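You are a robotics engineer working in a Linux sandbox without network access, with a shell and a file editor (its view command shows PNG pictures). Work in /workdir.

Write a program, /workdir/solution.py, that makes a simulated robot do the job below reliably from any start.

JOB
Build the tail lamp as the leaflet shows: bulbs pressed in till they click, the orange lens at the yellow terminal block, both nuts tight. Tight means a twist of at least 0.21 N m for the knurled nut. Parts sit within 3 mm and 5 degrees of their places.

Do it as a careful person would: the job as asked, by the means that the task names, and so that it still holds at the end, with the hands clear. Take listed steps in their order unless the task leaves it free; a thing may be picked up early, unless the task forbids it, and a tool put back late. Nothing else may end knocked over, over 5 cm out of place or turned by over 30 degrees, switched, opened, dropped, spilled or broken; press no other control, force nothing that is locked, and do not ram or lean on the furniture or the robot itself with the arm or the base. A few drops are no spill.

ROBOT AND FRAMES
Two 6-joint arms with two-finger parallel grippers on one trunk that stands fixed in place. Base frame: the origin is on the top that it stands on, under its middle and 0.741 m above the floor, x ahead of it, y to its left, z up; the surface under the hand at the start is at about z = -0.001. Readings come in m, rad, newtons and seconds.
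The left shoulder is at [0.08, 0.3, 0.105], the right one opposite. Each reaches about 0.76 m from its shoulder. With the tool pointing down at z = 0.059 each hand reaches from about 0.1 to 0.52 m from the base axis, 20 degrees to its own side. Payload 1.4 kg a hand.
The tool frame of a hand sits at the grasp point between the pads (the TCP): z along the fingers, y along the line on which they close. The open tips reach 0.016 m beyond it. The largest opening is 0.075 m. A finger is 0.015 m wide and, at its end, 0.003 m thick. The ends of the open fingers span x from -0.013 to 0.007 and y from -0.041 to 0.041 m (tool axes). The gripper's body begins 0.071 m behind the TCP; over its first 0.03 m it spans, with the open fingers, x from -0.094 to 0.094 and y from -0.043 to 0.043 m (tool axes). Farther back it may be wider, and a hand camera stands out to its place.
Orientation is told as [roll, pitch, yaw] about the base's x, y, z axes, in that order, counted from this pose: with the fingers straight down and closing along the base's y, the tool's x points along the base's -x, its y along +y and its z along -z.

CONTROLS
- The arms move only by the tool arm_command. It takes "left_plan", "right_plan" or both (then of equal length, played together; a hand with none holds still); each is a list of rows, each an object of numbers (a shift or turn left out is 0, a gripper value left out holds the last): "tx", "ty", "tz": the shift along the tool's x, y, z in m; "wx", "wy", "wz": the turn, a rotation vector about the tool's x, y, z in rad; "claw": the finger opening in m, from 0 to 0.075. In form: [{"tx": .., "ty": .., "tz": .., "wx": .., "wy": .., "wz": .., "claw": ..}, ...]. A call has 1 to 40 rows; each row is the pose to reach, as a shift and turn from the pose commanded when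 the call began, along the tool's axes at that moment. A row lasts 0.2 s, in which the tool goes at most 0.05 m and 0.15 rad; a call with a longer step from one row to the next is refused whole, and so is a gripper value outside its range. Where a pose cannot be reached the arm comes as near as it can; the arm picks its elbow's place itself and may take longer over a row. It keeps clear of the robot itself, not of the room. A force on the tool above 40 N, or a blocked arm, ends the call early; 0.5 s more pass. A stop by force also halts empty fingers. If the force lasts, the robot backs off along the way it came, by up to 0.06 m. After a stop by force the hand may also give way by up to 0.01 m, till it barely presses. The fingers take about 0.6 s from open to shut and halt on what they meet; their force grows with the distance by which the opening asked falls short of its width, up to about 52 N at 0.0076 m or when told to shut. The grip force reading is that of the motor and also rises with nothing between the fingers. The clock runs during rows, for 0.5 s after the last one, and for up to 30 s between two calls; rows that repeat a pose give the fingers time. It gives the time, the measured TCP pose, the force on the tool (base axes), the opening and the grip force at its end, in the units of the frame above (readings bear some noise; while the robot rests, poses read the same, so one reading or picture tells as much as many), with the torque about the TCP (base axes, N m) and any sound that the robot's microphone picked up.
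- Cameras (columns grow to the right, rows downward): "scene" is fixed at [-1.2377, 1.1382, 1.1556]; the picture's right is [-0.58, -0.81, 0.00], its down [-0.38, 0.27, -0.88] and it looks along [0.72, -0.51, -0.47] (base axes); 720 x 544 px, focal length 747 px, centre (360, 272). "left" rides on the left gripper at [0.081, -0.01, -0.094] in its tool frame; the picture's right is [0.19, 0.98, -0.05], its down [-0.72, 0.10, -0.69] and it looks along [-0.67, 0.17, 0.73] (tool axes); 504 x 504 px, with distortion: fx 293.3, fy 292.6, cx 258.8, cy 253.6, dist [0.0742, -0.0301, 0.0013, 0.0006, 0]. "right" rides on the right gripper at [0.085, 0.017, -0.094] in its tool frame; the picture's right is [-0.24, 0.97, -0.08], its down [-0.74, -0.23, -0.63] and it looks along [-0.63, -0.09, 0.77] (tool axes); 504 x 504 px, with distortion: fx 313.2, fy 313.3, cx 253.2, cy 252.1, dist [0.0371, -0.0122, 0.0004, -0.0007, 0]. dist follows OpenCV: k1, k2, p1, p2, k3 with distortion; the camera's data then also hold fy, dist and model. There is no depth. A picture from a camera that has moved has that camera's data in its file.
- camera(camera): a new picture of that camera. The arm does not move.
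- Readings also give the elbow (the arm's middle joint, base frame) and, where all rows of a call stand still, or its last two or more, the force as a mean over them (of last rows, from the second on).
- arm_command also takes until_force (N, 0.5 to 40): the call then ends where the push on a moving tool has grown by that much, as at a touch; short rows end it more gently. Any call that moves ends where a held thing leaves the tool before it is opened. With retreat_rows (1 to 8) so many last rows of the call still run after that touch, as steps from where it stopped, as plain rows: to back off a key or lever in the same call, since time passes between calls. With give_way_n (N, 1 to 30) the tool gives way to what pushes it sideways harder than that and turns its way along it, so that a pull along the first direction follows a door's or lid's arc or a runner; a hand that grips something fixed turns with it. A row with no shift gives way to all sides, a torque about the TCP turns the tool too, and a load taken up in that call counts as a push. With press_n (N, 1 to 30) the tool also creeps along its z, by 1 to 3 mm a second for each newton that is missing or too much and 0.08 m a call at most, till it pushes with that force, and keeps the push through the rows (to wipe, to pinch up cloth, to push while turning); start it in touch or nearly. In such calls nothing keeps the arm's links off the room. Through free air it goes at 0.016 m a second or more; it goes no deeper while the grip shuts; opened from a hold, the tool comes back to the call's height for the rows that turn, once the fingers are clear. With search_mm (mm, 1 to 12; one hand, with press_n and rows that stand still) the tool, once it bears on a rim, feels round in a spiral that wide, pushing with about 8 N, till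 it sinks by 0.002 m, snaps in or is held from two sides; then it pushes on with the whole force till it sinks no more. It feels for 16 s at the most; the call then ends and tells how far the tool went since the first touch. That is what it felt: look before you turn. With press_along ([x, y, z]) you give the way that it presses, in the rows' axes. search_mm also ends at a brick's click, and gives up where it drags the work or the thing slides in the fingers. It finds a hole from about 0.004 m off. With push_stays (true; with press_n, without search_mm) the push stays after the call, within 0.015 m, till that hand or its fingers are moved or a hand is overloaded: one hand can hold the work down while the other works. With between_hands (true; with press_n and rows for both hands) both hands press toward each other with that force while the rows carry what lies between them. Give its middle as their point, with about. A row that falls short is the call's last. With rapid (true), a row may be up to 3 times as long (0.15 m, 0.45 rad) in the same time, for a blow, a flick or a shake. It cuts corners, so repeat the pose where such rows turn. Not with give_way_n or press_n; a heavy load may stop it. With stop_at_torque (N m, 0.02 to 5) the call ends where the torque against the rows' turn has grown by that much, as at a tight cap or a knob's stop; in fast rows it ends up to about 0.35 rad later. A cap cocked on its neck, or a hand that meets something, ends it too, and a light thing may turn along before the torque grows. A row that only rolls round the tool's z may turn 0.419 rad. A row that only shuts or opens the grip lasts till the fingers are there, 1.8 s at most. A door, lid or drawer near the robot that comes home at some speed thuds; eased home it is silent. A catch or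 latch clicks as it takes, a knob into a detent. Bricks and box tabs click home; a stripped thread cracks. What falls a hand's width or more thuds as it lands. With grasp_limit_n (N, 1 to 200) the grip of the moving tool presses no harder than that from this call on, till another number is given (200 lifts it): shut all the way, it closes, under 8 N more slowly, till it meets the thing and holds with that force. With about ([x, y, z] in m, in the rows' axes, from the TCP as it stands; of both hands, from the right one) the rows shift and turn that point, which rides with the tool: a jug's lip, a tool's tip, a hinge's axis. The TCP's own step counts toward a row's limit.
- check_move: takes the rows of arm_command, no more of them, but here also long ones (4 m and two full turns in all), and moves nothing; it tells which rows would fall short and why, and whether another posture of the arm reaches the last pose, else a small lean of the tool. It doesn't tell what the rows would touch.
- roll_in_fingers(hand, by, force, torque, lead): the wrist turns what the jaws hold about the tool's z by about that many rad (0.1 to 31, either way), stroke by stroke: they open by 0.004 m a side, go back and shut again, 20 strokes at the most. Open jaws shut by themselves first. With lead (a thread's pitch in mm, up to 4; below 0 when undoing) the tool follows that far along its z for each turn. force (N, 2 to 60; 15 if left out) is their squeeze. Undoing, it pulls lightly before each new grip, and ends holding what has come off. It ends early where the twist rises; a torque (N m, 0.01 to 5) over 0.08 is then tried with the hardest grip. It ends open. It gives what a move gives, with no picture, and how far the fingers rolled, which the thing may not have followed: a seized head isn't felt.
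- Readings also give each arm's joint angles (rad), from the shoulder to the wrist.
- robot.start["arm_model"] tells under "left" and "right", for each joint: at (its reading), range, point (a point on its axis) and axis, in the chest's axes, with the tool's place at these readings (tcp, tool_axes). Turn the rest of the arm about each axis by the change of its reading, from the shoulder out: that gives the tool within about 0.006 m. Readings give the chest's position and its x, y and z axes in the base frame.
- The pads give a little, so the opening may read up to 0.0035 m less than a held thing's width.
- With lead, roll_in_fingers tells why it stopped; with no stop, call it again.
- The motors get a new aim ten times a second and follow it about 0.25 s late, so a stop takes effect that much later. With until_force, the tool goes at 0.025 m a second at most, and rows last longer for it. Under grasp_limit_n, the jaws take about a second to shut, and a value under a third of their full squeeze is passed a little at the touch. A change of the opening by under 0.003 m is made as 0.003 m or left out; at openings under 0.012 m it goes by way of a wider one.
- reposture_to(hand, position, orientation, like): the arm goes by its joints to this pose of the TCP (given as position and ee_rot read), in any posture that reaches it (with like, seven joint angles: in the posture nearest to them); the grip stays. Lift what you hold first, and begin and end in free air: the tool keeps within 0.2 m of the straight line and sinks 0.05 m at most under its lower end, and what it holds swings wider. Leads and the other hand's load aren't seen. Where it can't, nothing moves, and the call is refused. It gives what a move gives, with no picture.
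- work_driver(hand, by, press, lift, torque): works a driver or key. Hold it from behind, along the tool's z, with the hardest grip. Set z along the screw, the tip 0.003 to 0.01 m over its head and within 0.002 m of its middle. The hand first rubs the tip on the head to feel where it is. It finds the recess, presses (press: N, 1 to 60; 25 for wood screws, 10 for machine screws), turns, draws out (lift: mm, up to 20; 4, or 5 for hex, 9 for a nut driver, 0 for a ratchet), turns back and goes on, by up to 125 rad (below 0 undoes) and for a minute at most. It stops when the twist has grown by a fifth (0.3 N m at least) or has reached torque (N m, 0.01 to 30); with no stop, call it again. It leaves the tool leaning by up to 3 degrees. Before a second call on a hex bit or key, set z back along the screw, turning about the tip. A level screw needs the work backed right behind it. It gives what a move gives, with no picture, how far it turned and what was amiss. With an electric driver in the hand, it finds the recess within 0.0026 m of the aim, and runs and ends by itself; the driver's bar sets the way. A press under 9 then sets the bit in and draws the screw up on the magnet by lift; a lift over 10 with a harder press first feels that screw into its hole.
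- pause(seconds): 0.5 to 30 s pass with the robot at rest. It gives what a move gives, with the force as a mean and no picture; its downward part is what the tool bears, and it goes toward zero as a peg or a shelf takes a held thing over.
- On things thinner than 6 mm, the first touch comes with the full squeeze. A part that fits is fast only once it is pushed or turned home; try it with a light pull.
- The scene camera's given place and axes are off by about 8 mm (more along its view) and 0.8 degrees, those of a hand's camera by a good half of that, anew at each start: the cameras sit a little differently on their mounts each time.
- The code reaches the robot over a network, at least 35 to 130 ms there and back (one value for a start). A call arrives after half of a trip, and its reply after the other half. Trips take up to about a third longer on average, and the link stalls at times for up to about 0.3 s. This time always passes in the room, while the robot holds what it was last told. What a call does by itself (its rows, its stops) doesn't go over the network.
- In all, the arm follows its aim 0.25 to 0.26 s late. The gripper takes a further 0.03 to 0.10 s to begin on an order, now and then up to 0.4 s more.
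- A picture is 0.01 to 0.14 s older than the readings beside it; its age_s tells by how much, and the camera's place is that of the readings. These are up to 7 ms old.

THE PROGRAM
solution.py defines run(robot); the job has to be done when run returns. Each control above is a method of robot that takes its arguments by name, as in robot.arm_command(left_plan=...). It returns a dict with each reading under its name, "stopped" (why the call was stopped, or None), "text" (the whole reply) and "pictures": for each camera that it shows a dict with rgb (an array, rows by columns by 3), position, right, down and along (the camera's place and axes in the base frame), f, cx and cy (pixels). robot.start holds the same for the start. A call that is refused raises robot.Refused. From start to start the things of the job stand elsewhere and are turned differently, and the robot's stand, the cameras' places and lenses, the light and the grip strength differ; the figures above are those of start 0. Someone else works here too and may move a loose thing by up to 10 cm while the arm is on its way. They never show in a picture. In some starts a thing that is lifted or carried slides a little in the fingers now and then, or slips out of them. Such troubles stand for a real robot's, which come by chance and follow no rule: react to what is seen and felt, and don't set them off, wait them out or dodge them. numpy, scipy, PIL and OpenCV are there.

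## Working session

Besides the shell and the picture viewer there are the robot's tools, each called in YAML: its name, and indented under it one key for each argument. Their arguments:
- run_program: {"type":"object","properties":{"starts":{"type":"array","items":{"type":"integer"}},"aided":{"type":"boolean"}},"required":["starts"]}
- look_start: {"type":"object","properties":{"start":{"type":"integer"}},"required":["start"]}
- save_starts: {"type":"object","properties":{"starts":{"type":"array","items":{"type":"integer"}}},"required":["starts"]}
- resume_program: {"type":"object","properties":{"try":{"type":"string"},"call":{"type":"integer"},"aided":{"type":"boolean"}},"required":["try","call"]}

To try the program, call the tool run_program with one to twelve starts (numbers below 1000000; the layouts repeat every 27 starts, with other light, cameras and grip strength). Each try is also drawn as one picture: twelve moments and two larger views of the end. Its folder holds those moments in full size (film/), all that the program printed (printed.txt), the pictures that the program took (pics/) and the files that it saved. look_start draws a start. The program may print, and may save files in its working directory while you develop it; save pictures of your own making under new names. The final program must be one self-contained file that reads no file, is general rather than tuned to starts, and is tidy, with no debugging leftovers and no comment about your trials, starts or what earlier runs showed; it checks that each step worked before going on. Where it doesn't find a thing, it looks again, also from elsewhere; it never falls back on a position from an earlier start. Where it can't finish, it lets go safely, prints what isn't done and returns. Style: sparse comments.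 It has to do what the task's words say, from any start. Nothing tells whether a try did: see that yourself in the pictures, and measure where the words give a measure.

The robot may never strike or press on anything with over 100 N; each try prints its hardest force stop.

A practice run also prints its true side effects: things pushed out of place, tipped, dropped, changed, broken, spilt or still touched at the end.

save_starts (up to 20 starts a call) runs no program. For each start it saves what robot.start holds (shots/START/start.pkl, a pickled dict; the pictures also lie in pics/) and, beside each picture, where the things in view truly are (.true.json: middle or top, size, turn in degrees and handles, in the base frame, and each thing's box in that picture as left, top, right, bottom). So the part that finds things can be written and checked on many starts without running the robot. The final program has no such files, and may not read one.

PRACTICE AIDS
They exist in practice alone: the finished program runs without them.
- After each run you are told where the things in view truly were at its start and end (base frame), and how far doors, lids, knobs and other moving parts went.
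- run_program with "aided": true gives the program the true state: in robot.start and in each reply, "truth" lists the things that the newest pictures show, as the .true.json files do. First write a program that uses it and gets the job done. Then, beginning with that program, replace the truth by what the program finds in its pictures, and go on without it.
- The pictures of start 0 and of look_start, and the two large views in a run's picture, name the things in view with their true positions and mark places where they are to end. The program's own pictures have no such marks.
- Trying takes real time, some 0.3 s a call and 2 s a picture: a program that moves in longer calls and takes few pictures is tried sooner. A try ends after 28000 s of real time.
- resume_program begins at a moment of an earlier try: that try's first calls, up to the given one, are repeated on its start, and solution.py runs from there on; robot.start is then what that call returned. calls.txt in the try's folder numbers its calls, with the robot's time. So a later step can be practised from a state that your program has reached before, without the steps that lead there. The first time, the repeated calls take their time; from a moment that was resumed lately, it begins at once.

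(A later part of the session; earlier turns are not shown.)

```bash
cd /workdir && cat src/a_geom.py src/b_shapes.py src/c_arm.py
```

```text
"""Builds the tail lamp: reflector, bulbs, gasket, lenses, bezel, nuts.

The arms first calibrate themselves against the housing. From then on every part is located by
fitting its outline to the hand cameras' pictures: where it lies, in the hand, and in its seat.
"""
import itertools

import cv2
import numpy as np
from numpy.linalg import inv, norm
from scipy.optimize import least_squares
from scipy.spatial.transform import Rotation

cv2.setNumThreads(1)
RNG = np.random.default_rng(0)
MM = 0.001
X, Y, Z = np.eye(3)
FINGERS_DOWN = np.diag([-1.0, 1.0, -1.0])


class Setback(Exception):
    """A step went wrong in a way that another attempt may mend."""


# ---------------------------------------------------------------- geometry

def turn(v):
    return Rotation.from_rotvec(v).as_matrix()


def about(axis, angle):
    return turn(np.multiply.outer(angle, axis))


def turn_of(R):
    return Rotation.from_matrix(R[..., :3, :3]).as_rotvec()


def unit(v):
    return v / (norm(v, axis=-1, keepdims=True) + 1e-12)


def between(a, b):
    return np.arccos(np.clip((unit(a) * unit(b)).sum(-1), -1, 1))


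def swing(a, b):
    """The shortest turn that takes direction a to direction b."""
    return turn(unit(np.cross(a, b + 1e-7 * (X + Y))) * np.asarray(between(a, b))[..., None])


def pose(p=np.zeros(3), R=np.eye(3)):
    p = np.asarray(p, float)
    T = np.zeros(np.broadcast_shapes(p.shape[:-1], R.shape[:-2]) + (4, 4))
    T[..., :3, :3], T[..., :3, 3], T[..., 3, 3] = R, p, 1
    return T


def put(T, P):
    P = np.asarray(P, float)
    if P.ndim == 1:
        return T[..., :3, :3] @ P + T[..., :3, 3]
    return P @ np.swapaxes(T[..., :3, :3], -1, -2) + T[..., None, :3, 3]


def twist(x, pivot):
    """The motion that shifts the pivot by x[:3] and turns about it by x[3:]."""
    R = turn(x[..., 3:])
    return pose(pivot + x[..., :3] - R @ pivot, R)


def twist_of(T, pivot):
    return np.concatenate([put(T, pivot) - pivot, turn_of(T)], -1)


def shifted(T, d):
    return pose(d) @ T


def line(A, B, step=0.01):
    """Poses on the straight way from A to B, without A."""
    x = twist_of(B @ inv(A), A[:3, 3])
    n = int(max(norm(x[:3]), 0.2 * norm(x[3:])) / step) + 1
    return twist(np.outer(np.arange(1, n + 1) / n, x), A[:3, 3]) @ A


def grid(*axes):
    return np.stack(np.meshgrid(*axes, indexing='ij'), -1).reshape(-1, len(axes))


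def to_segment(P, a, b):
    u = np.clip(((P - a) * (b - a)).sum(-1) / ((b - a) ** 2).sum(-1), 0, 1)
    return norm(P - a - u[..., None] * (b - a), axis=-1)


# ---------------------------------------------------------------- shapes, in mm at nominal size

def circle(centre, r):
    a = np.linspace(0, 2 * np.pi, int(10 + 1.1 * r), endpoint=False)
    N = np.c_[np.cos(a), np.sin(a), 0 * a]
    return np.asarray(centre) + r * N, N


def along_rim(N):
    return N[:, [1, 0, 2]] * [-1, 1, 0]


def stroke(a, b, n):
    a, b = np.array(a, float), np.array(b, float)
    return a + np.outer((np.arange(n) + 0.5) / n, b - a), np.tile(unit(b - a), (n, 1))


def joined(pieces):
    return tuple(np.concatenate(column) for column in zip(*pieces))


def span(start, step, low, high):
    step = np.where(np.abs(step) < 1e-9, 1e-9, step)
    a, b = (low - start) / step, (high - start) / step
    return np.minimum(a, b), np.maximum(a, b)


def chord(start, step, r):
    a, b = (step ** 2).sum(-1) + 1e-12, step @ start
    root = np.sqrt(np.maximum(b * b - a * (start @ start - r * r), 0))
    return (-b - root) / a, (-b + root) / a


def overlap(*spans):
    """Where rays from the eye (0) to their points (1) are inside all of the spans."""
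    low, high = np.max([s[0] for s in spans], 0), np.min([s[1] for s in spans], 0)
    return np.maximum(low, 0), np.minimum(high, 1)


def outside(a, b):
    return np.hypot(np.maximum(a, 0), np.maximum(b, 0)) + np.minimum(np.maximum(a, b), 0)


class Drum:
    def __init__(self, r, z0, z1, x=0.0, rims=(0, 1), bore=0.0):
        self.r, self.z, self.c, self.rims, self.bore = r, (z0, z1), np.array([x, 0.0]), rims, bore

    def edges(self, eye):
        d = eye[:2] - self.c
        half = np.arccos(min(1, self.r / (norm(d) + 1e-9)))
        pieces = []
        for a in np.arctan2(d[1], d[0]) + np.array([-half, half]):
            x, y = self.c + self.r * np.array([np.cos(a), np.sin(a)])
            count = int((self.z[1] - self.z[0]) * norm(d) / norm(eye - [*self.c, self.z[0]]) / 2) if half else 0
            pieces.append(stroke((x, y, self.z[0]), (x, y, self.z[1]), count))
        for end in self.rims:
            for r in filter(None, (self.r, self.bore)):
                P, N = circle([*self.c, self.z[end]], r)
                pieces.append((P, along_rim(N)))
        return joined(pieces)

    def hides(self, eye, P):
        d = P - eye
        low, high = overlap(chord(eye[:2] - self.c, d[:, :2], self.r - 0.2),
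                            span(eye[2], d[:, 2], self.z[0] + 0.2, self.z[1] - 0.2))
        return low < high

    def distance(self, P):
        return outside(norm(P[..., :2] - self.c, axis=-1) - self.r,
                       np.maximum(self.z[0] - P[..., 2], P[..., 2] - self.z[1]))


class Ball:
    """A sphere, or the cap of one above a floor."""

    def __init__(self, r, z, floor=-np.inf):
        self.r, self.c, self.floor = r, z * Z, floor

    def edges(self, eye):
        e = eye - self.c
        k = min(self.r / norm(e), 0.99)
        R = swing(Z, e)
        P, N = circle(self.r * k * Z, 2 * self.r)
        P = (P - N * self.r * (2 - np.sqrt(1 - k * k))) @ R.T + self.c
        keep = P[:, 2] > self.floor
        return P[keep], (along_rim(N) @ R.T)[keep]

    def hides(self, eye, P):
        d = P - eye
        low, high = overlap(chord(eye - self.c, d, self.r - 0.2), span(eye[2], d[:, 2], self.floor + 0.2, 1e9))
        return low < high

    def distance(self, P):
        return np.maximum(norm(P - self.c, axis=-1) - self.r, self.floor - P[..., 2])


class Slab:
    """A flat block with rounded corners and round holes along its middle line."""

    def __init__(self, a, b, z0, z1, corner=0.5, at=(0, 0), holes=(), rims=(0, 1), step=7.0):
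        self.half, self.z, self.corner, self.c = np.array([a, b]), (z0, z1), corner, np.array(at, float)
        self.holes, self.rims = holes, rims
        pieces = []
        for sign in (1, -1):
            for p, q in (((a - corner, b, 0), (corner - a, b, 0)), ((a, corner - b, 0), (a, b - corner, 0))):
                length = norm(np.subtract(p, q))
                P, T = stroke(sign * np.array(p), sign * np.array(q), int(length / step + min(length / 8, 4)) + 1)
                pieces.append((P, -along_rim(T)))
        if corner > 4:
            N = circle(0 * Z, 2)[1] @ about(Z, np.pi / 12)
            pieces.append((np.sign(N) * [a - corner, b - corner, 0] + corner * N, N))
        for x, r in holes:
            P, N = circle(x * X, r)
            pieces.append((P, -N))
        P, self.N = joined(pieces)
        self.P = P + [*at, 0]

    def edges(self, eye):
        ray = eye - self.P - self.z[1] * Z
        wall_px = 290 * (self.z[1] - self.z[0]) * (ray * self.N).sum(1) / (ray ** 2).sum(1)
        pieces = [(self.P[:0], self.N[:0])]
        for end in self.rims:
            facing = (eye[2] > self.z[end]) == bool(end)
            keep = (wall_px > 1.8) | (facing & (wall_px < 0.9))
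            pieces.append((self.P[keep] + self.z[end] * Z, along_rim(self.N[keep])))
        return joined(pieces)

    def hides(self, eye, P):
        d = P - eye
        inner = self.half - 0.3 * self.corner - 0.2
        low, high = overlap(*(span(eye[i] - self.c[i], d[:, i], -inner[i], inner[i]) for i in (0, 1)),
                            span(eye[2], d[:, 2], self.z[0] + 0.1, self.z[1] - 0.1))
        hidden = low < high
        ends = eye[:2] - self.c + np.stack([low, high])[..., None] * d[:, :2]
        for x, r in self.holes:
            hidden &= (norm(ends - [x, 0], axis=-1) > r + 0.2).any(0)
        return hidden

    def distance(self, P):
        q = np.abs(P[..., :2] - self.c) - self.half + self.corner
        return outside(outside(q[..., 0], q[..., 1]) - self.corner,
                       np.maximum(self.z[0] - P[..., 2], P[..., 2] - self.z[1]))


SOCKETS, STUDS = (-56.0, 0.0, 56.0), (-112.0, 112.0)
DECK, STUD_TOP, BOARD = 25.0, 55.0, 8.0
GLASS, GLASS_R = 25.5, 11.0
BLOCK = np.array([-82.0, -38.0, 19.0])


def plate(thickness, window):
    holes = [(x, window) for x in SOCKETS] + [(x, 3.25) for x in STUDS]
    return [Slab(128, 28, 0, thickness, 8.5, holes=holes)]


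SHAPES = {
    'housing': [Slab(131, 30, 0, DECK, 8.4, holes=[(x, 7.45) for x in SOCKETS], rims=(1,))]
               + [Drum(2.85, DECK, STUD_TOP - 1.5, x, rims=()) for x in STUDS],
    'block': [Slab(16, 8, 3, BLOCK[2], at=BLOCK[:2], rims=()), Slab(14, 4, 9, 12, at=(BLOCK[0], -50), rims=())],
    'board': [Slab(204.3, 124.3, 0, 0.3, rims=(1,), step=9), Slab(210, 130, -BOARD, 0, rims=())]
             + [Slab(14, 14, 0, 9, at=(-110, y), rims=()) for y in (-55, 0, 55)],
    'leaflet': [Slab(210, 157, -3, 0, at=(0, 157), rims=(1,), step=9)],
    'reflector': plate(4, 9),
    'gasket': plate(6, 21),
    'bezel': plate(4.7, 21.2),
    'lens': [Drum(20.3, 0, 6, rims=(0,)), Drum(24.5, 6, 8.5), Drum(20.3, 8.5, 21.3), Ball(34.1, -6.1, 21.3)],
    'bulb': [Drum(7, 0, 17, rims=(0,)), Ball(GLASS_R, GLASS)],
    'nut': [Drum(12.9, 0.2, 15.8, bore=2.9)],
}
MIDDLE_AND_REACH = {'housing': (20, 140), 'block': (20, 115), 'board': (0, 250), 'leaflet': (0, 380),
                    'reflector': (2, 132), 'gasket': (3, 132), 'bezel': (2, 132),
                    'lens': (14, 27), 'bulb': (GLASS, 27), 'nut': (8, 16)}
PLATES = ('reflector', 'gasket', 'bezel')
LOAD_BALLS = {'lens': np.array([(x, y, 12, 14) for x in (-9, 9) for y in (-9, 9)]), 'nut': np.array([(0, 0, 8, 15)]),
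              'bulb': np.array([(0, 0, GLASS, GLASS_R), (0, 0, 6, 9)]),
              **dict.fromkeys(PLATES, grid(np.linspace(-122, 122, 13), (-22, 0, 22), (3,), (7,)))}


class Thing:
    def __init__(self, kind, T, k, name=None):
        self.kind, self.T, self.k, self.name = kind, T, k, name or kind
        self.shape = SHAPES[kind]

    def at(self, P):
        return put(self.T, np.asarray(P) * self.k)

    def local(self, P):
        return (P - self.T[:3, 3]) @ self.T[:3, :3] / self.k

    @property
    def pivot(self):
        return self.at(MIDDLE_AND_REACH[self.kind][0] * Z)

    @property
    def reach(self):
        return MIDDLE_AND_REACH[self.kind][1] * self.k

    @property
    def axis(self):
        return self.T[:3, 2]

    def hides(self, eye, P):
        eye, P = self.local(eye), self.local(P)
        return np.any([part.hides(eye, P) for part in self.shape], 0)

    def edges(self, eye):
        P, tangent = joined([part.edges(self.local(eye)) for part in self.shape])
        P = self.at(P)
        seen = ~self.hides(eye, P)
        return P[seen], tangent[seen] @ self.T[:3, :3].T

    def distance(self, P):
        P = self.local(P)
        return self.k * np.min([part.distance(P) for part in self.shape], 0)


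# The hand, in mm in the tool's frame; a finger's y counts outward from its pad.
TIP = 0.016
FINGER_EDGES = joined([stroke((7, 0, 14), (7, 0, -40), 14), stroke((7, 3.2, 14), (7, 6, -6), 7),
                       stroke((7, 8, -12), (7, 21.3, -40), 7), stroke((7, 0.8, 16), (7, 2.2, 16), 3)])
FINGER_SECTIONS = [(16.5, -5, 3), (-6, -23, 6.5), (-30, -50, 17), (-44, -76, 24), (-51, -93, 29), (-63, -93, 29)]
FINGER_BALLS = np.array(
    [(x, 1.5, 14.5, 1.6) for x in (5.5, 1.5, -3)] + [(x, 2, 9, 2.2) for x in (5, -1, -7)]
    + [(x, 2.5, 2, 2.7) for x in (4.5, -4, -12.5)] + [(x, 3, -7, 3.5) for x in (4, -8, -20)]
    + [(x, 5.5, -19, 6) for x in (2, -13, -28)] + [(x, 9, -35, 10) for x in (-2, -23, -44)]
    + [(x, y, -56, 8) for x in (0, -30, -60, -86) for y in (6, 21)])
BODY_BALLS = np.array([(x, y, -75, 13) for x in (-4, -40, -76) for y in (-31, 0, 31)]
                      + [(-44, 0, z, 33) for z in (-105, -135, -170)] + [(10, 0, -121, 12), (45, 0, -116, 14)])


def hand_balls(gap):
    fingers = [(FINGER_BALLS * MM + [0, gap / 2, 0, 0]) * [1, side, 1, 1] for side in (1, -1)]
    return np.vstack(fingers + [BODY_BALLS * MM])


def hand_hulls(gap):
    rings = [grid((7.3, x), (0, y), (z,)) * MM + gap / 2 * Y for z, x, y in FINGER_SECTIONS]
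    hulls = [np.vstack(pair) * [1, side, 1] for pair in zip(rings, rings[1:]) for side in (1, -1)]
    return hulls + [grid((11, -90), (-48, 48), (-60, -87)) * MM]


def finger_edges(gap):
    P, tangent = FINGER_EDGES
    return joined([((P * MM + gap / 2 * Y) * [1, side, 1], tangent * [1, side, 1]) for side in (1, -1)])


# ---------------------------------------------------------------- one arm

class Arm:
    """Kinematics and motion. Joint angles are as the motors read them; poses are the calibrated ones."""
    JOINTS = [0, 1, 3, 4, 5, 6]
    SQUARE = np.array([0, 0, 1, 1, 1, 0]) * np.pi / 2
    FRICTION = np.array([6, 11, 10, 8, 8, 7]) * 1e-3  # how far a joint trails its aim
    SCATTER = 0.002

    def __init__(self, robot, side):
        self.robot, self.side = robot, side
        start = robot.start
        model = start['arm_model'][side]
        self.limits = np.array(model['range'])[self.JOINTS]
        self.measure_links(model, np.array(start['chest position']))
        self.read(start)
        self.aim = self.q.copy()
        self.mount = inv(self.reading) @ View(start['pictures'][side]).T
        self.offset = np.zeros(6)
        self.bias = np.zeros(6)
        self.mask_margin = 14
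        self.held = self.grip = None

    def measure_links(self, model, chest):
        T, points, axes = np.eye(4), [], []
        for j, angle in zip(self.JOINTS, self.SQUARE):
            point, axis = model['point'][j] + chest, unit(np.array(model['axis'][j]))
            points.append(put(T, point))
            axes.append(T[:3, :3] @ axis)
            T = T @ twist(np.r_[0, 0, 0, axis * (angle - model['at'][j])], point)
        self.points, self.axes = np.array(points), np.round(axes)
        self.home = pose(put(T, model['tcp'] + chest), FINGERS_DOWN)
        self.points[4] = self.points[5] = [points[5][0], points[5][1], points[4][2]]
        self.base = self.points[0] * [1, 1, 0]

    def links(self, q):
        T, frames = np.eye(4), []
        for j in range(6):
            R = about(self.axes[j], q[..., j] - self.SQUARE[j])
            T = T @ pose(self.points[j] - R @ self.points[j], R)
            frames.append(T)
        return frames

    def forward(self, q):
        return self.links(q)[5] @ self.home

    def jacobian(self, q, point):
        frames = self.links(q)
        axes = np.array([T[:3, :3] @ a for T, a in zip(frames, self.axes)])
        points = np.array([put(T, p) for T, p in zip(frames, self.points)])
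        return np.vstack([np.cross(axes, point - points).T, axes.T])

    def inverse(self, T):
        M = T @ inv(self.home)
        shoulder, elbow, wrist, hub = (complex(p[0], -p[2]) for p in self.points[1:5] - self.base)
        w = put(M, self.points[4]) - self.base
        heading = np.arctan2(w[..., 1], w[..., 0])
        R = about(Z, -heading) @ M[..., :3, :3]
        pitch = np.arctan2(R[..., 0, 2], R[..., 2, 2])
        goal = np.hypot(w[..., 0], w[..., 1]) - 1j * w[..., 2] - (hub - wrist) * np.exp(1j * pitch) - shoulder
        upper, fore = elbow - shoulder, wrist - elbow
        cosine = (abs(goal) ** 2 - abs(upper) ** 2 - abs(fore) ** 2) / (2 * abs(upper * fore))
        bend = np.arccos(np.clip(cosine, -1, 1)) - np.angle(fore / upper)
        lean = np.angle(goal / (upper + fore * np.exp(1j * bend)))
        angles = [heading, lean, bend, pitch - lean - bend, -np.arcsin(np.clip(R[..., 1, 2], -1, 1)),
                  np.arctan2(R[..., 1, 0], R[..., 1, 1])]
        return np.stack(angles, -1) * self.axes.sum(1) + self.SQUARE

    def tool_at(self, q):
        return self.forward(q + self.offset + self.bias)

    def joints_for(self, T):
        return self.inverse(T) - self.offset - self.bias

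    @property
    def tool(self):
        return self.tool_at(self.q)

    def leeway(self, q):
        """The least room that a joint has to its end, or the elbow to being straight."""
        low = np.maximum(self.limits[:, 0], [-9, -9, 0.42, -9, -9, -9])
        return np.minimum(q - low, self.limits[:, 1] - q).min(-1)

    def balls(self, q, gap):
        """Centres and radii of balls that stand for the hand and the arm; the camera's comes first."""
        frames = self.links(q + self.offset + self.bias)
        hand = np.vstack([[*put(self.mount, -0.013 * Z), 0.019], hand_balls(gap)])
        shoulder, elbow, wrist, hub = self.points[1:5]
        steps = np.linspace(0, 1, 6)[:, None]
        arm = [put(frames[1], shoulder + steps * (elbow - shoulder)),
               put(frames[2], wrist + steps * (elbow - wrist) * X), put(frames[3], [hub + 0.06 * X, wrist + 0.04 * X])]
        centres = np.concatenate([put(frames[5] @ self.home, hand[:, :3])] + arm, -2)
        return centres, np.r_[hand[:, 3], np.full(14, 0.042)]

    def read(self, reply):
        self.reply = reply
        value = lambda name: np.array(reply[f'{self.side}_{name}'], float)
        self.reading = pose(value('position'), Rotation.from_euler('xyz', value('ee_rot')).as_matrix() @ FINGERS_DOWN)
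        self.q = self.inverse(self.reading)
        self.gap, self.force = float(value('finger_gap')), value('contact_force')

    def note(self, reply):
        self.read(reply)
        if self.held:
            self.held.T = self.tool @ self.grip
        return reply

    def rows(self, aims):
        relative = inv(self.forward(self.aim)) @ self.forward(np.array(aims))
        keys = ('tx', 'ty', 'tz', 'wx', 'wy', 'wz')
        return [dict(zip(keys, row)) for row in np.c_[relative[:, :3, 3], turn_of(relative)].round(7).tolist()]

    def command(self, rows, **options):
        return self.note(self.robot.arm_command(**{self.side + '_plan': rows}, **options))

    def send(self, aims, claw=None, **options):
        """Runs the joint aims as rows, and tells whether all of them were carried out."""
        for first in range(0, len(aims), 40):
            part = aims[first:first + 40]
            rows = [row if claw is None else dict(row, claw=float(claw)) for row in self.rows(part)]
            reply = self.command(rows, **options)
            if reply['stopped'] or 'out of reach' in reply['text']:
                self.aim = self.q.copy()
                return False
            self.aim = np.array(part[-1])
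        return True

    def paced(self, way, speed):
        """Joint waypoints spaced out into rows that start and end gently."""
        way = np.vstack([self.q, way])
        dense = np.vstack([np.linspace(a, b, 8, endpoint=False) for a, b in zip(way, way[1:])] + [way[-1]])
        T = self.forward(dense)
        effort = np.maximum(norm(np.diff(T[:, :3, 3], axis=0), axis=1) / (0.2 * speed),
                            norm(turn_of(inv(T[:-1]) @ T[1:]), axis=1) / 0.1)
        effort = np.r_[0, np.cumsum(effort + 1e-9)]
        count = int(effort[-1]) + 3
        pace = np.minimum(np.minimum(np.arange(count), np.arange(count)[::-1]) + 1, 3)
        marks = np.cumsum(pace) / pace.sum() * effort[-1]
        return np.array([np.interp(marks, effort, dense[:, j]) for j in range(6)]).T

    def follow(self, way, speed=0.15, claw=None, free=True, **options):
        """Moves through joint waypoints, each joint's aim leading by what its friction takes."""
        path = self.paced(way, speed)
        lead, aims = np.zeros(6), []
        for before, q in zip(np.vstack([self.q, path]), path):
            lead = np.clip(lead + 2 * (q - before), -self.FRICTION, self.FRICTION)
            aims.append(q + lead)
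        slack = int(np.abs(self.aim - self.q).max() / 0.03)
        aims = list(np.linspace(self.aim, self.q, slack + 1)[1:]) + aims
        done = self.send(aims, claw, **options)
        if done and free:
            sliding = np.abs(lead) >= self.FRICTION
            excess = self.q - self.aim - np.clip(self.q - self.aim, -self.FRICTION, self.FRICTION)
            miss = np.where(sliding, self.q - path[-1], excess)
            self.aim += miss - 0.6 * np.clip(miss, -0.005, 0.005)
        return done

    def glide(self, T, speed=0.06, **options):
        way = self.joints_for(line(self.tool, T))
        if self.leeway(way[-1]) < 0:
            raise Setback('a pose is out of reach')
        return self.follow(way, speed, **options)

    def settle(self, T, points, across=0.4 * MM, height=0.8 * MM, angle=0.015, tries=12, free=True):
        """Nudges as few joints as will do, till points that ride with the tool are where T has them."""
        weights = 1 / np.r_[np.tile([across, across, height], len(points)), [angle] * 3]
        extra = np.zeros(6)
        for attempt in range(tries + 1):
            now = put(self.tool, points)
            miss = weights * np.r_[(put(T, points) - now).ravel(), turn_of(T @ inv(self.tool))]
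            if norm(miss.reshape(-1, 3), axis=1).max() < 1 or attempt == tries:
                return attempt < tries
            jacobians = [self.jacobian(self.q + self.offset, p) for p in now]
            J = weights[:, None] * np.vstack([j[:3] for j in jacobians] + [jacobians[0][3:]])
            options = []
            for use in itertools.islice(itertools.product((0, 1), repeat=6), 1, None):
                A = J * use
                step = np.linalg.solve(A.T @ A + 200 * np.eye(6), A.T @ miss)
                options.append((((A @ step - miss) ** 2).sum() + 0.4 * ((A * self.SCATTER) ** 2).sum(), step))
            step = min(options, key=lambda option: option[0])[1]
            way = np.sign(step)
            extra = np.where(extra * way > 0, extra, 0)
            before = self.q
            self.send([before + step + way * (self.FRICTION - 0.5 * self.SCATTER) + extra])
            moved = self.q - before
            stuck = (way != 0) & (moved * way < 0.0008)
            extra = np.clip(np.where(stuck, extra + 0.001 * way, 0), -0.005, 0.005)
            if free:
                self.aim += np.where(stuck, -0.0007 * way, 0.35 * (moved - step))

    def fingers(self, gap, force=200):
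        self.command([dict(claw=float(np.clip(gap, 0, 0.075)))] * 2, grasp_limit_n=force)
```

```bash
cd /workdir && cat src/d_vision.py src/e_cell.py
```

```text
# ---------------------------------------------------------------- pictures

class View:
    """One picture with its camera. T takes camera coordinates to the base frame."""
    BINS = 8

    def __init__(self, picture):
        self.rgb = np.ascontiguousarray(picture['rgb'])
        self.focal = np.array([picture['f'], picture.get('fy', picture['f'])])
        self.centre = np.array([picture['cx'], picture['cy']]) - 0.5
        self.distortion = [float(v) for v in picture.get('dist', np.zeros(5))]
        axes = np.column_stack([picture['right'], picture['down'], picture['along']])
        self.T = pose(picture['position'], Rotation.from_matrix(axes).as_matrix())
        self.image = cv2.GaussianBlur(self.rgb.astype(np.float32), (0, 0), 0.7)
        self.free = np.zeros(self.rgb.shape[:2], np.uint8)
        self.free[3:-3, 3:-3] = 1
        self.maps, self.distances = {}, None

    @property
    def eye(self):
        return self.T[:3, 3]

    pivot = eye

    def lens(self, C):
        depth = np.maximum(C[..., 2], 1e-3)
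        x, y = C[..., 0] / depth, C[..., 1] / depth
        k1, k2, p1, p2, k3 = self.distortion
        r = np.minimum(x * x + y * y, 2.2)
        gain = 1 + r * (k1 + r * (k2 + r * k3)) + 2 * np.clip(p1 * y + p2 * x, -0.01, 0.01)
        return np.stack([x * gain + p2 * r, y * gain + p1 * r], -1) * self.focal + self.centre

    def project(self, P):
        return self.lens((P - self.eye) @ self.T[:3, :3])

    def cells(self, uv):
        rows, columns = self.free.shape
        return np.clip(uv[..., 1] + 0.5, 0, rows - 1).astype(int), np.clip(uv[..., 0] + 0.5, 0, columns - 1).astype(int)

    def sees(self, P):
        return self.free[self.cells(self.project(P))] > 0

    def colours(self, uv):
        uv = uv.astype(np.float32)
        flat = uv.reshape(-1, uv.shape[-2], 2)
        return cv2.remap(self.image, flat, None, cv2.INTER_LINEAR, borderMode=cv2.BORDER_REPLICATE).reshape(
            uv.shape[:-1] + (3,))

    def blank(self, P, margin):
        """Leaves out what the convex hull of the points covers."""
        P = P[(P - self.eye) @ self.T[:3, 2] > 0.02]
        if len(P) > 2:
            hull = cv2.convexHull(np.clip(self.project(P), -3000, 3000).round().astype(np.int32))
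            cv2.fillConvexPoly(self.free, hull, 0)
            cv2.polylines(self.free, [hull], True, 0, 2 * margin)

    def edge_distances(self):
        if self.distances is None:
            root = 16 * np.sqrt(cv2.GaussianBlur(self.image, (0, 0), 0.7) + 8)
            gx, gy = (cv2.Sobel(root, cv2.CV_32F, *order, scale=0.125) for order in ((1, 0), (0, 1)))
            xx, yy, xy = (cv2.transform(a * b, np.ones((1, 3))) for a, b in ((gx, gx), (gy, gy), (gx, gy)))
            normal, strength = 0.5 * np.arctan2(2 * xy, xx - yy), np.sqrt(xx + yy)
            floor = max(2.0, 3.0 * float(np.percentile(strength[::4, ::4], 30)))
            parts = [(20 * strength * f(normal)).astype(np.int16) for f in (np.cos, np.sin)]
            found = cv2.Canny(*parts, 20 * floor, 34 * floor, L2gradient=True) > 0
            slot = np.floor(normal / np.pi * self.BINS).astype(int) % self.BINS
            self.distances = np.array([np.minimum(8 * cv2.distanceTransform(
                np.uint8(~(found & ((slot == b) | (slot == (b - 1) % self.BINS)))), cv2.DIST_L2, 3), 255)
                for b in range(self.BINS)], np.uint8)
        return self.distances

    def edge_map(self, blur):
        """For each edge direction: how near an edge is, less what chance would give round about."""
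        if blur not in self.maps:
            table = (120 * np.exp(-0.5 * (np.arange(256) / 8 / blur) ** 2)).astype(np.uint8)
            size = int(16 + 10 * blur)
            near = [cv2.LUT(d, table) for d in self.edge_distances()]
            self.maps[blur] = np.array([m.view(np.int8) - cv2.blur(m, (size, size)).view(np.int8) for m in near])
        return self.maps[blur]

    def normals(self, P, tangent):
        uv = self.project(P)
        t = unit(self.project(P + 2e-4 * tangent) - uv)
        return uv, np.stack([-t[..., 1], t[..., 0]], -1)

    def evidence(self, uv, normal, blur):
        slot = np.round(np.arctan2(normal[..., 1], normal[..., 0]) / np.pi * self.BINS).astype(int) % self.BINS
        cells = self.cells(uv)
        return self.edge_map(blur)[(slot, *cells)] * self.free[cells] / 120

    def match(self, P, tangent, reach):
        """The likeliest picture edge across each model point: its place, normal and weight."""
        uv, normal = self.normals(P, tangent)
        steps = np.arange(-reach - 1, reach + 1.01, 0.5)
        across = uv[:, None] + normal[:, None] * steps[:, None]
        sideways = normal[:, None, ::-1] * [1, -1]
        profile = sum(self.colours(across + k * sideways) for k in (-1, 0, 1)) / 3
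        slope = norm(profile[:, 2:] - profile[:, :-2], axis=2)
        slope *= 8 / np.sqrt(profile.mean((1, 2)) + 8)[:, None]
        inner = slope[:, 1:-1]
        merit = np.sqrt(inner) * np.exp(-0.8 * (steps[2:-2] / reach) ** 2)
        merit *= (inner >= slope[:, :-2]) & (inner > slope[:, 2:]) & (inner > 2)
        best, rows = merit.argmax(1), np.arange(len(P))
        a, b, c = (slope[rows, best + i] for i in range(3))
        found = merit[rows, best] > 0
        shift = np.where(found, steps[best + 2] + 0.25 * (a - c) / np.minimum(a - 2 * b + c, -1e-6), 0)
        return uv + normal * shift[:, None], normal, found * np.minimum(b / 6, 1)


def unhidden(view, P, things):
    keep = np.ones(len(P), bool)
    if len(P):
        middle = P.mean(0)
        spread = norm(P - middle, axis=1).max()
        for thing in things:
            if to_segment(thing.pivot, view.eye, middle) < thing.reach + spread:
                keep &= ~thing.hides(view.eye, P)
    return keep


def outline(thing, view, scene):
    P, tangent = thing.edges(view.eye)
    keep = view.sees(P)
    P, tangent = P[keep], tangent[keep]
    keep = unhidden(view, P, [other for other in scene if other is not thing])
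    return P[keep], tangent[keep]


def support(thing, views, scene):
    """The share of the thing's visible outline that the pictures bear out, and its number of points."""
    good = count = 0
    for view in views:
        P, tangent = outline(thing, view, scene)
        if len(P):
            target, normal, weight = view.match(P, tangent, 2)
            good += (np.minimum(1.5 * weight, 1) * (np.abs(((view.project(P) - target) * normal).sum(1)) < 0.9)).sum()
            count += len(P)
    return good / (count + 4), count


def spread(shift, rise, tilt, yaw):
    return np.diag([shift, shift, rise, tilt, tilt, yaw]) ** 2 + 1e-12 * np.eye(6)


def fit(things, views, scene, doubts, reaches=(5, 3, 2, 1.5), noise=0.7):
    """Moves the things and cameras named in doubts, within their covariances, so that outlines meet edges.

    Returns the covariance that is left for each.
    """
    slots = {body: slice(6 * i, 6 * i + 6) for i, body in enumerate(doubts)}
    priors = {body: (inv(body.T), body.pivot.copy(), inv(doubt)) for body, doubt in doubts.items()}
    for stage, reach in enumerate(reaches):
        if stage % 2 == 0:
            outlines = [(thing, view, *outline(thing, view, scene)) for thing in things for view in views]
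            outlines = [(thing, view, thing.local(P), T @ thing.T[:3, :3]) for thing, view, P, T in outlines if len(P)]
        matches = [view.match(thing.at(P), T @ thing.T[:3, :3].T, reach) for thing, view, P, T in outlines]
        for _ in range(3):
            A, b = np.zeros((6 * len(slots),) * 2), np.zeros(6 * len(slots))
            for body, (back, pivot, weight) in priors.items():
                A[slots[body], slots[body]] += weight
                b[slots[body]] -= weight @ twist_of(body.T @ back, pivot)
            for (thing, view, local, _), (target, normal, weight) in zip(outlines, matches):
                P = thing.at(local)
                values = ((view.project(P + 1e-5 * np.eye(4, 3)[:, None]) - target) * normal).sum(-1)
                miss, slope = values[3], (values[:3] - values[3]).T / 1e-5
                weight = weight / (1 + (miss / max(0.45, reach / 4)) ** 2) ** (1 + (reach <= 2)) / noise ** 2
                blocks = [(slots[body], sign * np.c_[slope, np.cross(P - body.pivot, slope)])
                          for body, sign in ((thing, 1), (view, -1)) if body in slots]
                for rows, J in blocks:
                    b[rows] -= J.T @ (weight * miss)
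                    for columns, K in blocks:
                        A[rows, columns] += J.T @ (weight[:, None] * K)
            step = np.linalg.solve(A, b)
            for body, slot in slots.items():
                body.T = twist(step[slot], body.pivot) @ body.T
    covariance = inv(A)
    return {body: covariance[slot, slot] for body, slot in slots.items()}


def rate(motions, outlines, blur):
    """How well the outlines would meet picture edges after each of the motions."""
    total = np.zeros(len(motions))
    for view, P, tangent in outlines:
        thin = len(P) // 90 + 1
        P, tangent = P[::thin], tangent[::thin]
        for first in range(0, len(motions), 2000):
            M = motions[first:first + 2000]
            uv, normal = view.normals(put(M, P), tangent @ np.swapaxes(M[:, :3, :3], 1, 2))
            total[first:first + 2000] += thin * view.evidence(uv, normal, blur).sum(1)
    return total


def peaks(places, scores, apart, count):
    order, chosen = np.argsort(-scores)[:4000], []
    while len(order) and len(chosen) < count:
        chosen.append(order[0])
        order = order[norm(places[order] - places[order[0]], axis=1) > apart]
    return chosen


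def likely_motions(things, views, scene, doubt, pivot, draws=2500, count=5):
    """Random search for the common motions of the things that bring them onto picture edges."""
    outlines = []
    for view in views:
        P, tangent = joined([thing.edges(view.eye) for thing in things])
        uv = view.project(P)
        keep = (np.abs(uv - view.centre) < view.centre + 40).all(1)
        keep &= unhidden(view, P, scene)
        if keep.any():
            outlines.append((view, P[keep], tangent[keep]))
    root = np.linalg.cholesky(doubt)
    x = RNG.normal(size=(draws, 6)) @ root.T
    marks = things[0].pivot + things[0].reach * np.vstack([np.eye(3), -np.eye(3)])
    places = views[0].project(put(twist(x, pivot), marks)).reshape(draws, -1)
    found = []
    for best in x[peaks(places, rate(twist(x, pivot), outlines, 4), 16, count)]:
        for size, blur in ((0.3, 4), (0.15, 4), (0.1, 1.5), (0.05, 1.5)):
            near = best + size * np.r_[np.zeros((1, 6)), RNG.normal(size=(120, 6))] @ root.T
            best = near[rate(twist(near, pivot), outlines, blur).argmax()]
        found.append(twist(best, pivot))
    return found


def best_fit(thing, starts, views, scene, doubt):
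    """Fits the thing from each start, leaves it at the best result and returns its support."""
    results = []
    for thing.T in starts:
        fit([thing], views, scene, {thing: doubt})
        share, count = support(thing, views, scene)
        results.append(((share - 0.25) * count, share, thing.T))
    _, share, thing.T = max(results, key=lambda result: result[0])
    return share


def track(thing, views, scene, doubt, **search):
    others = [other for other in scene if other is not thing]
    motions = likely_motions([thing], views, others, doubt, thing.pivot, **search)
    return best_fit(thing, [thing.T] + [M @ thing.T for M in motions], views, scene, doubt)


def sweep(thing, places, views, scene, blur, tile=0.06):
    """How well the thing, turned as it is, would meet picture edges with its origin at each of the places."""
    scores, counts, start = np.zeros(len(places)), np.zeros(len(places)), thing.T
    tiles = np.floor(places[:, :2] / tile) @ [1000, 1]
    for key in np.unique(tiles):
        members = np.flatnonzero(tiles == key)
        middle = places[members].mean(0)
        thing.T = pose(middle, start[:3, :3])
        for view in views:
            if not view.sees(places[members]).any() and thing.reach < tile:
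                continue
            P, tangent = thing.edges(view.eye)
            thin = len(P) // (40 if thing.reach < 0.05 else 90) + 1
            P, normal = P[::thin], view.normals(P[::thin], tangent[::thin])[1]
            shown = members[unhidden(view, places[members] - middle + thing.pivot, scene)]
            uv = view.project(P + (places[shown] - middle)[:, None])
            scores[shown] += view.evidence(uv, normal, blur).sum(1) / len(P)
            counts[shown] += view.free[view.cells(uv)].mean(1)
    thing.T = start
    return scores / (counts + 0.7)


# ---------------------------------------------------------------- the two arms among the things

class Fingers(Thing):
    def __init__(self, gap):
        super().__init__('nut', np.eye(4), MM)
        self.gap = gap

    def edges(self, eye):
        return finger_edges(self.gap)


def bearing(azimuth, tilt):
    return np.array([np.cos(azimuth) * np.sin(tilt), np.sin(azimuth) * np.sin(tilt), np.cos(tilt)])


class Cell:
    """Where things are, and how to move and look without touching them."""
    BLIND_FLOOR = 0.09

    def __init__(self, robot):
        self.robot = robot
        self.left, self.right = self.arms = Arm(robot, 'left'), Arm(robot, 'right')
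        self.k = MM
        self.things = []
        self.housing = self.board = None
        self.floor = self.BLIND_FLOOR

    def other(self, arm):
        return self.right if arm is self.left else self.left

    @property
    def table(self):
        return self.board.at(-BOARD * Z)[2]

    def add(self, kind, T, name=None):
        self.things.append(Thing(kind, T, self.k, name))
        return self.things[-1]

    def loaded_balls(self, arm, q, gap):
        centres, radii = arm.balls(q, gap)
        if arm.held is None:
            return centres, radii
        load = LOAD_BALLS[arm.held.kind] * self.k
        return np.concatenate([centres, put(arm.tool_at(q) @ arm.grip, load[:, :3])], -2), np.r_[radii, load[:, 3]]

    def clearance(self, arm, q, gap, ignore=(), floor=None, loaded=True):
        """The least room round the arm for each of the postures q; room round the robot itself counts less."""
        centres, radii = self.loaded_balls(arm, q, gap) if loaded else arm.balls(q, gap)
        room = (centres[..., 2] - radii)[:, radii < 0.04].min(1) - (self.floor if floor is None else floor)
        for thing in self.things:
            if thing is not arm.held and thing not in ignore:
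                near = norm(centres - thing.pivot, axis=-1) < thing.reach + 0.07
                gaps = np.full(near.shape, 0.07)
                gaps[near] = thing.distance(centres[near])
                room = np.minimum(room, (gaps - radii).min(1))
        upper = put(arm.links(q)[1], arm.points[1:3])
        hand = radii < 0.04
        own = to_segment(centres[:, hand], upper[:, :1], upper[:, 1:]) - 0.046
        foot = to_segment(centres[:, hand], arm.base, arm.base + 0.1 * Z) - 0.065
< truncated lines 322-346 >
...0, 0.06))]

        best = (-np.inf, None)
        for via in detours():
            stops = [arm.q] + via + [goal]
            way = np.vstack([np.linspace(a, b, int(np.abs(b - a).max() / 0.04) + 2) for a, b in zip(stops, stops[1:])])
            gone = np.r_[0, np.cumsum(np.abs(np.diff(way, axis=0)).max(1))]
            wanted = np.minimum(0.014, np.minimum(ends[0] + 0.05 * gone, ends[1] + 0.05 * (gone[-1] - gone)) - 0.002)
            spare = (self.clearance(arm, way, gap, floor=floor) - wanted).min()
            if spare > max(best[0], -0.008) and self.allowed(arm, way):
                best = (spare, way)
                if spare >= 0:
                    break
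        return best[1]

    def allowed(self, arm, way):
        rows = arm.rows(way[np.linspace(0, len(way) - 1, min(len(way), 16)).astype(int)][1:])
        try:
            return 'fall short' not in self.robot.check_move(**{arm.side + '_plan': rows})['text']
        except self.robot.Refused:
            return False

    def travel(self, arm, goals, gap=None):
        """Goes to the first of the postures that a clear way leads to, and returns its index."""
        for index, goal in enumerate(np.reshape(goals, (-1, 6))[:4]):
            way = self.route(arm, goal, max(arm.gap, gap or 0))
            if way is not None:
                if not arm.follow(way, 0.12 if arm.held else 0.17, claw=gap):
                    raise Setback(f'the {arm.side} arm was stopped on its way')
                return index
        raise Setback(f'the {arm.side} arm has no clear way')

    def park(self, arm):
        side = np.sign(arm.base[1])
        headings = side * np.array([0.9, 0.6, 1.2]) if arm is self.left else np.array([0.2, 0, -0.3])
        R = about(Z, headings)
        goals = arm.joints_for(pose(arm.base + R @ [0.25, 0, 0.13], R @ FINGERS_DOWN))
        if np.abs(goals - arm.q).max(1).min() > 0.1:
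            self.travel(arm, goals)

    def blank_view(self, arm, picture):
        view = View(picture)
        view.arm, view.q, view.gap = arm, arm.q.copy(), arm.gap
        view.T = arm.tool @ arm.mount
        for hull in hand_hulls(arm.gap):
            view.blank(put(arm.tool, hull), arm.mask_margin)
        return view

    def photo(self, arm):
        picture = self.robot.camera(camera=arm.side)['pictures'][arm.side]
        view, other = self.blank_view(arm, picture), self.other(arm)
        for hull in hand_hulls(other.gap):
            view.blank(put(other.tool, hull), 4)
        for centre, r in zip(*other.balls(other.q, other.gap)):
            if r > 0.011:
                view.blank(centre + r * circle(0 * Z, 1)[1] @ swing(Z, centre - view.eye).T, 1)
        return view

    def vantages(self, arm, points, toward, distance, loose=0.3, ignore=()):
        """Postures from which the camera sees the points from about that side and distance, the best first."""
        points = np.reshape(points, (-1, 3))
        target, n = points.mean(0), 5000
        sides = unit(unit(toward) + RNG.normal(size=(n, 3)) * RNG.uniform(0.05, 0.8, (n, 1)))
        stretch, off = RNG.normal(size=n) * 0.2, RNG.normal(size=(n, 3)) * [0.2, 0.15, 0]
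        rays = unit([0, -0.36, 1] + off)
        cameras = pose(target + sides * distance * np.exp(stretch)[:, None],
                       turn(sides * RNG.uniform(-np.pi, np.pi, (n, 1))) @ swing(rays, -sides))
        q = arm.joints_for(cameras @ inv(arm.mount))
        cost = (between(sides, toward) / loose) ** 2 + (stretch / 0.2) ** 2 + (norm(off, axis=1) / 0.3) ** 2
        cost += 0.3 * ((q - arm.q) ** 2).sum(1)
        keep = np.flatnonzero(arm.leeway(q) > 0.08)
        frame = self.blank_view(arm, self.robot.start['pictures'][arm.side])
        roomy = cv2.erode(frame.free, np.ones((21, 21), np.uint8))
        cost[keep] += 12 * (1 - roomy[frame.cells(frame.lens(put(inv(cameras[keep]), points)))].mean(1))
        keep, chosen = keep[np.argsort(cost[keep])], []
        for first in range(0, len(keep), 60):
            batch = keep[first:first + 60]
            chosen += list(batch[self.clearance(arm, q[batch], arm.gap) > 0.014])
            if len(chosen) > 25:
                break
        blockers = [thing for thing in self.things if thing not in ignore]
        for i in chosen[:60]:
            frame.T = cameras[i]
            cost[i] += 8 * (1 - unhidden(frame, points, blockers).mean())
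        return q[sorted(chosen[:60], key=lambda i: cost[i])]

    def look(self, arm, points, toward=Z, distance=0.2, **options):
        self.travel(arm, self.vantages(arm, points, toward, distance, **options))
        return self.photo(arm)

    def camera_doubt(self, view, joints=np.eye(6) * 0.002 ** 2):
        J = view.arm.jacobian(view.q, view.eye)
        return J @ joints @ J.T + spread(0.3 * MM, 0.3 * MM, 0.001, 0.001)

    def register(self, view, landmarks, doubt):
        """Finds the camera's pose from the landmarks in its picture; returns their support and its covariance."""
        start, results = view.T, []
        for M in [np.eye(4)] + likely_motions(landmarks, [view], landmarks, doubt, view.eye):
            view.T = inv(M) @ start
            left = fit(landmarks, [view], self.things, {view: 4 * doubt})[view]
            shares, counts = np.array([support(thing, [view], self.things) for thing in landmarks]).T
            results.append(((shares - 0.25) @ counts, shares @ counts / (counts.sum() + 10), view.T, left))
        _, share, view.T, left = max(results, key=lambda result: result[0])
        return share, left


class Calibration:
    """Finds the housing and its board and, from views of them, the errors of the joints and camera mounts."""
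    OFFSETS = [0.025, 0.015, 0.015, 0.035, 0.045, 0.055]
    MOUNT = np.diag([0.003, 0.003, 0.006, 0.007, 0.007, 0.007]) ** 2

    def __init__(self, cell):
        self.cell, self.views, self.sightings = cell, [], []
        self.mounts = {}
        for arm in cell.arms:
            R = np.kron(np.eye(2), arm.mount[:3, :3])
            self.mounts[arm] = (arm.mount, R @ self.MOUNT @ R.T)
        self.x = np.zeros(29)

    def run(self):
        cell = self.cell
        self.find_housing()
        for arm in cell.arms:
            home = np.arctan2(*(arm.base - cell.housing.pivot)[1::-1])
            cell.park(cell.other(arm))
            for index, (azimuth, tilt, distance, x, y) in enumerate(self.tour(arm)):
                if arm is cell.left and index == 3:
                    self.find_board()
                if index == 5:
                    arm.fingers(0.02)
                spots = cell.housing.pivot + [x, y, 0] + np.outer([-0.09, 0, 0.09], cell.housing.T[:3, 0])
                self.sight(cell.look(arm, spots, bearing(home + azimuth, tilt), distance))
            self.measure_fingers(arm)
            arm.fingers(0.075)
        self.refine()
        for arm in cell.arms:
            if sum(view.arm is arm for view, _, _ in self.sightings) < 5:
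                raise Setback(f'the {arm.side} arm could not be calibrated')

    def tour(self, arm):
        if arm is self.cell.left:
            return [(0, 0.4, 0.25, 0, 0), (1.3, 0.5, 0.25, 0, 0), (-1.3, 0.4, 0.27, 0, 0.03), (0.5, 0.8, 0.2, 0.04, 0),
                    (0.6, 0.4, 0.3, 0.08, 0.14), (-1.5, 0.8, 0.2, 0, 0), (1.8, 0.8, 0.22, 0, 0.05),
                    (0, 0, 0.18, 0, -0.03), (2.0, 0.4, 0.27, 0.06, 0.15), (-0.7, 0.5, 0.28, 0.05, 0.12)]
        return [(0, 0.5, 0.27, 0, 0), (0.8, 0.7, 0.26, 0, 0), (-0.8, 0.7, 0.26, 0.02, 0), (0, 1.0, 0.3, 0.03, 0),
                (0, 0.3, 0.2, 0, -0.06), (0.6, 1.0, 0.22, 0, -0.03), (-0.7, 1.0, 0.22, 0.02, -0.03),
                (0.1, 0.75, 0.36, 0.04, -0.03), (-1.4, 0.4, 0.24, 0.03, -0.05), (1.4, 0.4, 0.24, 0.03, -0.05)]

    def find_housing(self):
        cell = self.cell
        housing = Thing('housing', np.eye(4), MM)
        for x, y in ((0.26, 0.17), (0.3, 0.3), (0.28, 0.05), (0.38, 0.17), (0.25, 0.42), (0.2, 0.15)):
            view = cell.look(cell.left, grid((x - 0.05, x + 0.05), (y - 0.15, y, y + 0.15), (0.02,)), Z, 0.3)
            places = grid(x + np.arange(-0.12, 0.12, 0.005), y + np.arange(-0.14, 0.14, 0.005), (0.003,))
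            guesses = []
            for yaw in np.radians(np.arange(-130, -49, 4)):
                housing.T = pose(R=about(Z, yaw))
                scores = sweep(housing, places, [view], [], 4, tile=0.3)
                guesses += [(scores[i], pose(places[i], about(Z, yaw))) for i in peaks(places, scores, 0.025, 3)]
            doubt, starts = spread(0.008, 0.018, 0.04, 0.03), []
            for _, housing.T in sorted(guesses, key=lambda guess: -guess[0])[:8]:
                starts += [M @ housing.T for M in likely_motions([housing], [view], [], doubt, housing.pivot, count=2)]
            if best_fit(housing, starts, [view], [], doubt) > 0.6 and support(housing, [view], [])[1] > 120:
                cell.housing = housing
                cell.things.append(housing)
                self.origin = pose(housing.T[:3, 3], about(Z, np.arctan2(housing.T[1, 0], housing.T[0, 0])))
                self.views.append(view)
                self.record(view)
                return self.solve()
        raise Setback('the housing was not found')

    def find_board(self):
        cell = self.cell
        views = [view for view, _, _ in self.sightings]
        board = Thing('board', cell.housing.T, cell.k)
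        places = cell.housing.at(grid(np.arange(-110, 110, 3), np.arange(-110, 110, 3), (0,)))
        guesses = peaks(places, sweep(board, places, views, [], 4, tile=1), 0.012, 6)
        starts = pose(places[guesses], cell.housing.T[:3, :3])
        if best_fit(board, starts, views, cell.things, spread(0.005, 0, 0, 0.03)) < 0.15:
            raise Setback('the board was not found')
        cell.board = board
        cell.things.append(board)
        self.refine()

    @property
    def landmarks(self):
        return [thing for thing in (self.cell.housing, self.cell.board) if thing]

    def sight(self, view):
        self.views.append(view)
        steps = 1e-5 * np.eye(len(self.x))
        poses = np.array([self.seen_from_housing(self.x + step, view.arm, view.q) for step in steps])
        poses[:, :3, 3] *= self.cell.k
        J = twist_of(self.cell.housing.T @ poses @ inv(view.T), view.eye).T / 1e-5
        doubt = 2 * J @ self.covariance @ J.T + 4 * self.cell.camera_doubt(view)
        self.cell.register(view, self.landmarks, doubt)
        if support(self.cell.housing, [view], self.cell.things)[0] > 0.55:
            self.record(view)
            self.solve()

    def record(self, view):
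        cell = self.cell
        left = fit(self.landmarks, [view], cell.things, {view: spread(0.02, 0.02, 0.1, 0.1)}, (2, 1.5))[view]
        relative = inv(cell.housing.T) @ view.T
        relative[:3, 3] /= cell.k
        doubt = left + cell.camera_doubt(view, np.eye(6) * 0.0012 ** 2)
        self.sightings.append((view, relative, inv(np.linalg.cholesky(doubt))))

    def unpack(self, x):
        housing = twist(np.r_[x[:3], 0, 0, x[3]], self.origin[:3, 3]) @ self.origin
        arms = {arm: (part[:6], twist(part[6:], self.mounts[arm][0][:3, 3]) @ self.mounts[arm][0])
                for arm, part in zip(self.cell.arms, x[5:].reshape(2, 12))}
        return housing, MM * (1 + x[4]), arms

    def seen_from_housing(self, x, arm, q):
        housing, k, arms = self.unpack(x)
        relative = inv(housing) @ arm.forward(q + arms[arm][0]) @ arms[arm][1]
        relative[:3, 3] /= k
        return relative

    def misfit(self, x):
        housing, k, arms = self.unpack(x)
        terms = [x[:4] / 0.1, [(housing[2, 3] - 0.004) / 0.015, x[4] / 0.05]]
        for (arm, (offset, mount)), part in zip(arms.items(), x[5:].reshape(2, 12)):
            terms += [offset / self.OFFSETS, np.linalg.solve(np.linalg.cholesky(self.mounts[arm][1]), part[6:])]
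            own = [(view.q, relative, white) for view, relative, white in self.sightings if view.arm is arm]
            if own:
                q, relative, white = map(np.array, zip(*own))
                relative[:, :3, 3] *= k
                seen, expected = housing @ relative, arm.forward(q + offset) @ mount
                miss = np.einsum('nij,nj->ni', white, np.c_[(seen - expected)[:, :3, 3], turn_of(seen @ inv(expected))])
                terms.append((miss / (1 + (miss ** 2).sum(1, keepdims=True) / 25) ** 0.35).ravel())
        return np.concatenate(terms)

    def solve(self):
        cell = self.cell
        result = least_squares(self.misfit, self.x, x_scale=0.01, max_nfev=25, ftol=1e-4)
        self.x, self.covariance = result.x, inv(result.jac.T @ result.jac)
        housing, k, arms = self.unpack(self.x)
        if cell.board:
            relative = inv(cell.housing.T) @ cell.board.T
            cell.board.T, cell.board.k = housing @ pose(relative[:3, 3] * k / cell.k, relative[:3, :3]), k
        cell.housing.T, cell.housing.k, cell.k = housing, k, k
        for arm in cell.arms:
            arm.offset, arm.mount = arms[arm]

    def refine(self):
        cell = self.cell
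        for _ in range(2):
            for view in self.views:
                view.T = view.arm.tool_at(view.q) @ view.arm.mount
            doubts = {view: 4 * cell.camera_doubt(view) for view in self.views}
            fit(self.landmarks, self.views, cell.things, {cell.board: spread(0.003, 0, 0, 0.01), **doubts})
            self.sightings = []
            for view in self.views:
                if support(cell.housing, [view], cell.things)[0] > 0.5:
                    self.record(view)
            self.solve()

    def measure_fingers(self, arm):
        """The fingers stand still in the pictures, so a mean picture shows where the camera sits to them."""
        picture, (mount, doubt), estimates = self.cell.robot.start['pictures'][arm.side], self.mounts[arm], []
        for wide in (True, False):
            views = [view for view in self.views if view.arm is arm and (view.gap > 0.05) == wide]
            mean = View(dict(picture, rgb=np.mean([view.rgb for view in views], 0)))
            fingers, results = Fingers(np.mean([view.gap for view in views])), []
            mean.T = arm.mount
            for M in [np.eye(4)] + likely_motions([fingers], [mean], [], doubt / 4, mean.eye):
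                mean.T = pose(put(inv(M), arm.mount[:3, 3]), mount[:3, :3])
                left = fit([fingers], [mean], [], {mean: doubt}, (8, 5, 3, 2))[mean]
                results.append((support(fingers, [mean], [])[0], mean.T, left))
            share, T, left = max(results, key=lambda result: result[0])
            if share > 0.5:
                estimates.append((twist_of(T @ inv(mount), mount[:3, 3]), left))
        if estimates:
            x, left = (np.mean(column, 0) for column in zip(*estimates))
            self.mounts[arm] = (twist(x, mount[:3, 3]) @ mount, left + spread(0.2 * MM, 0.2 * MM, 0, 0))
            self.solve()
        arm.mask_margin = 3
```

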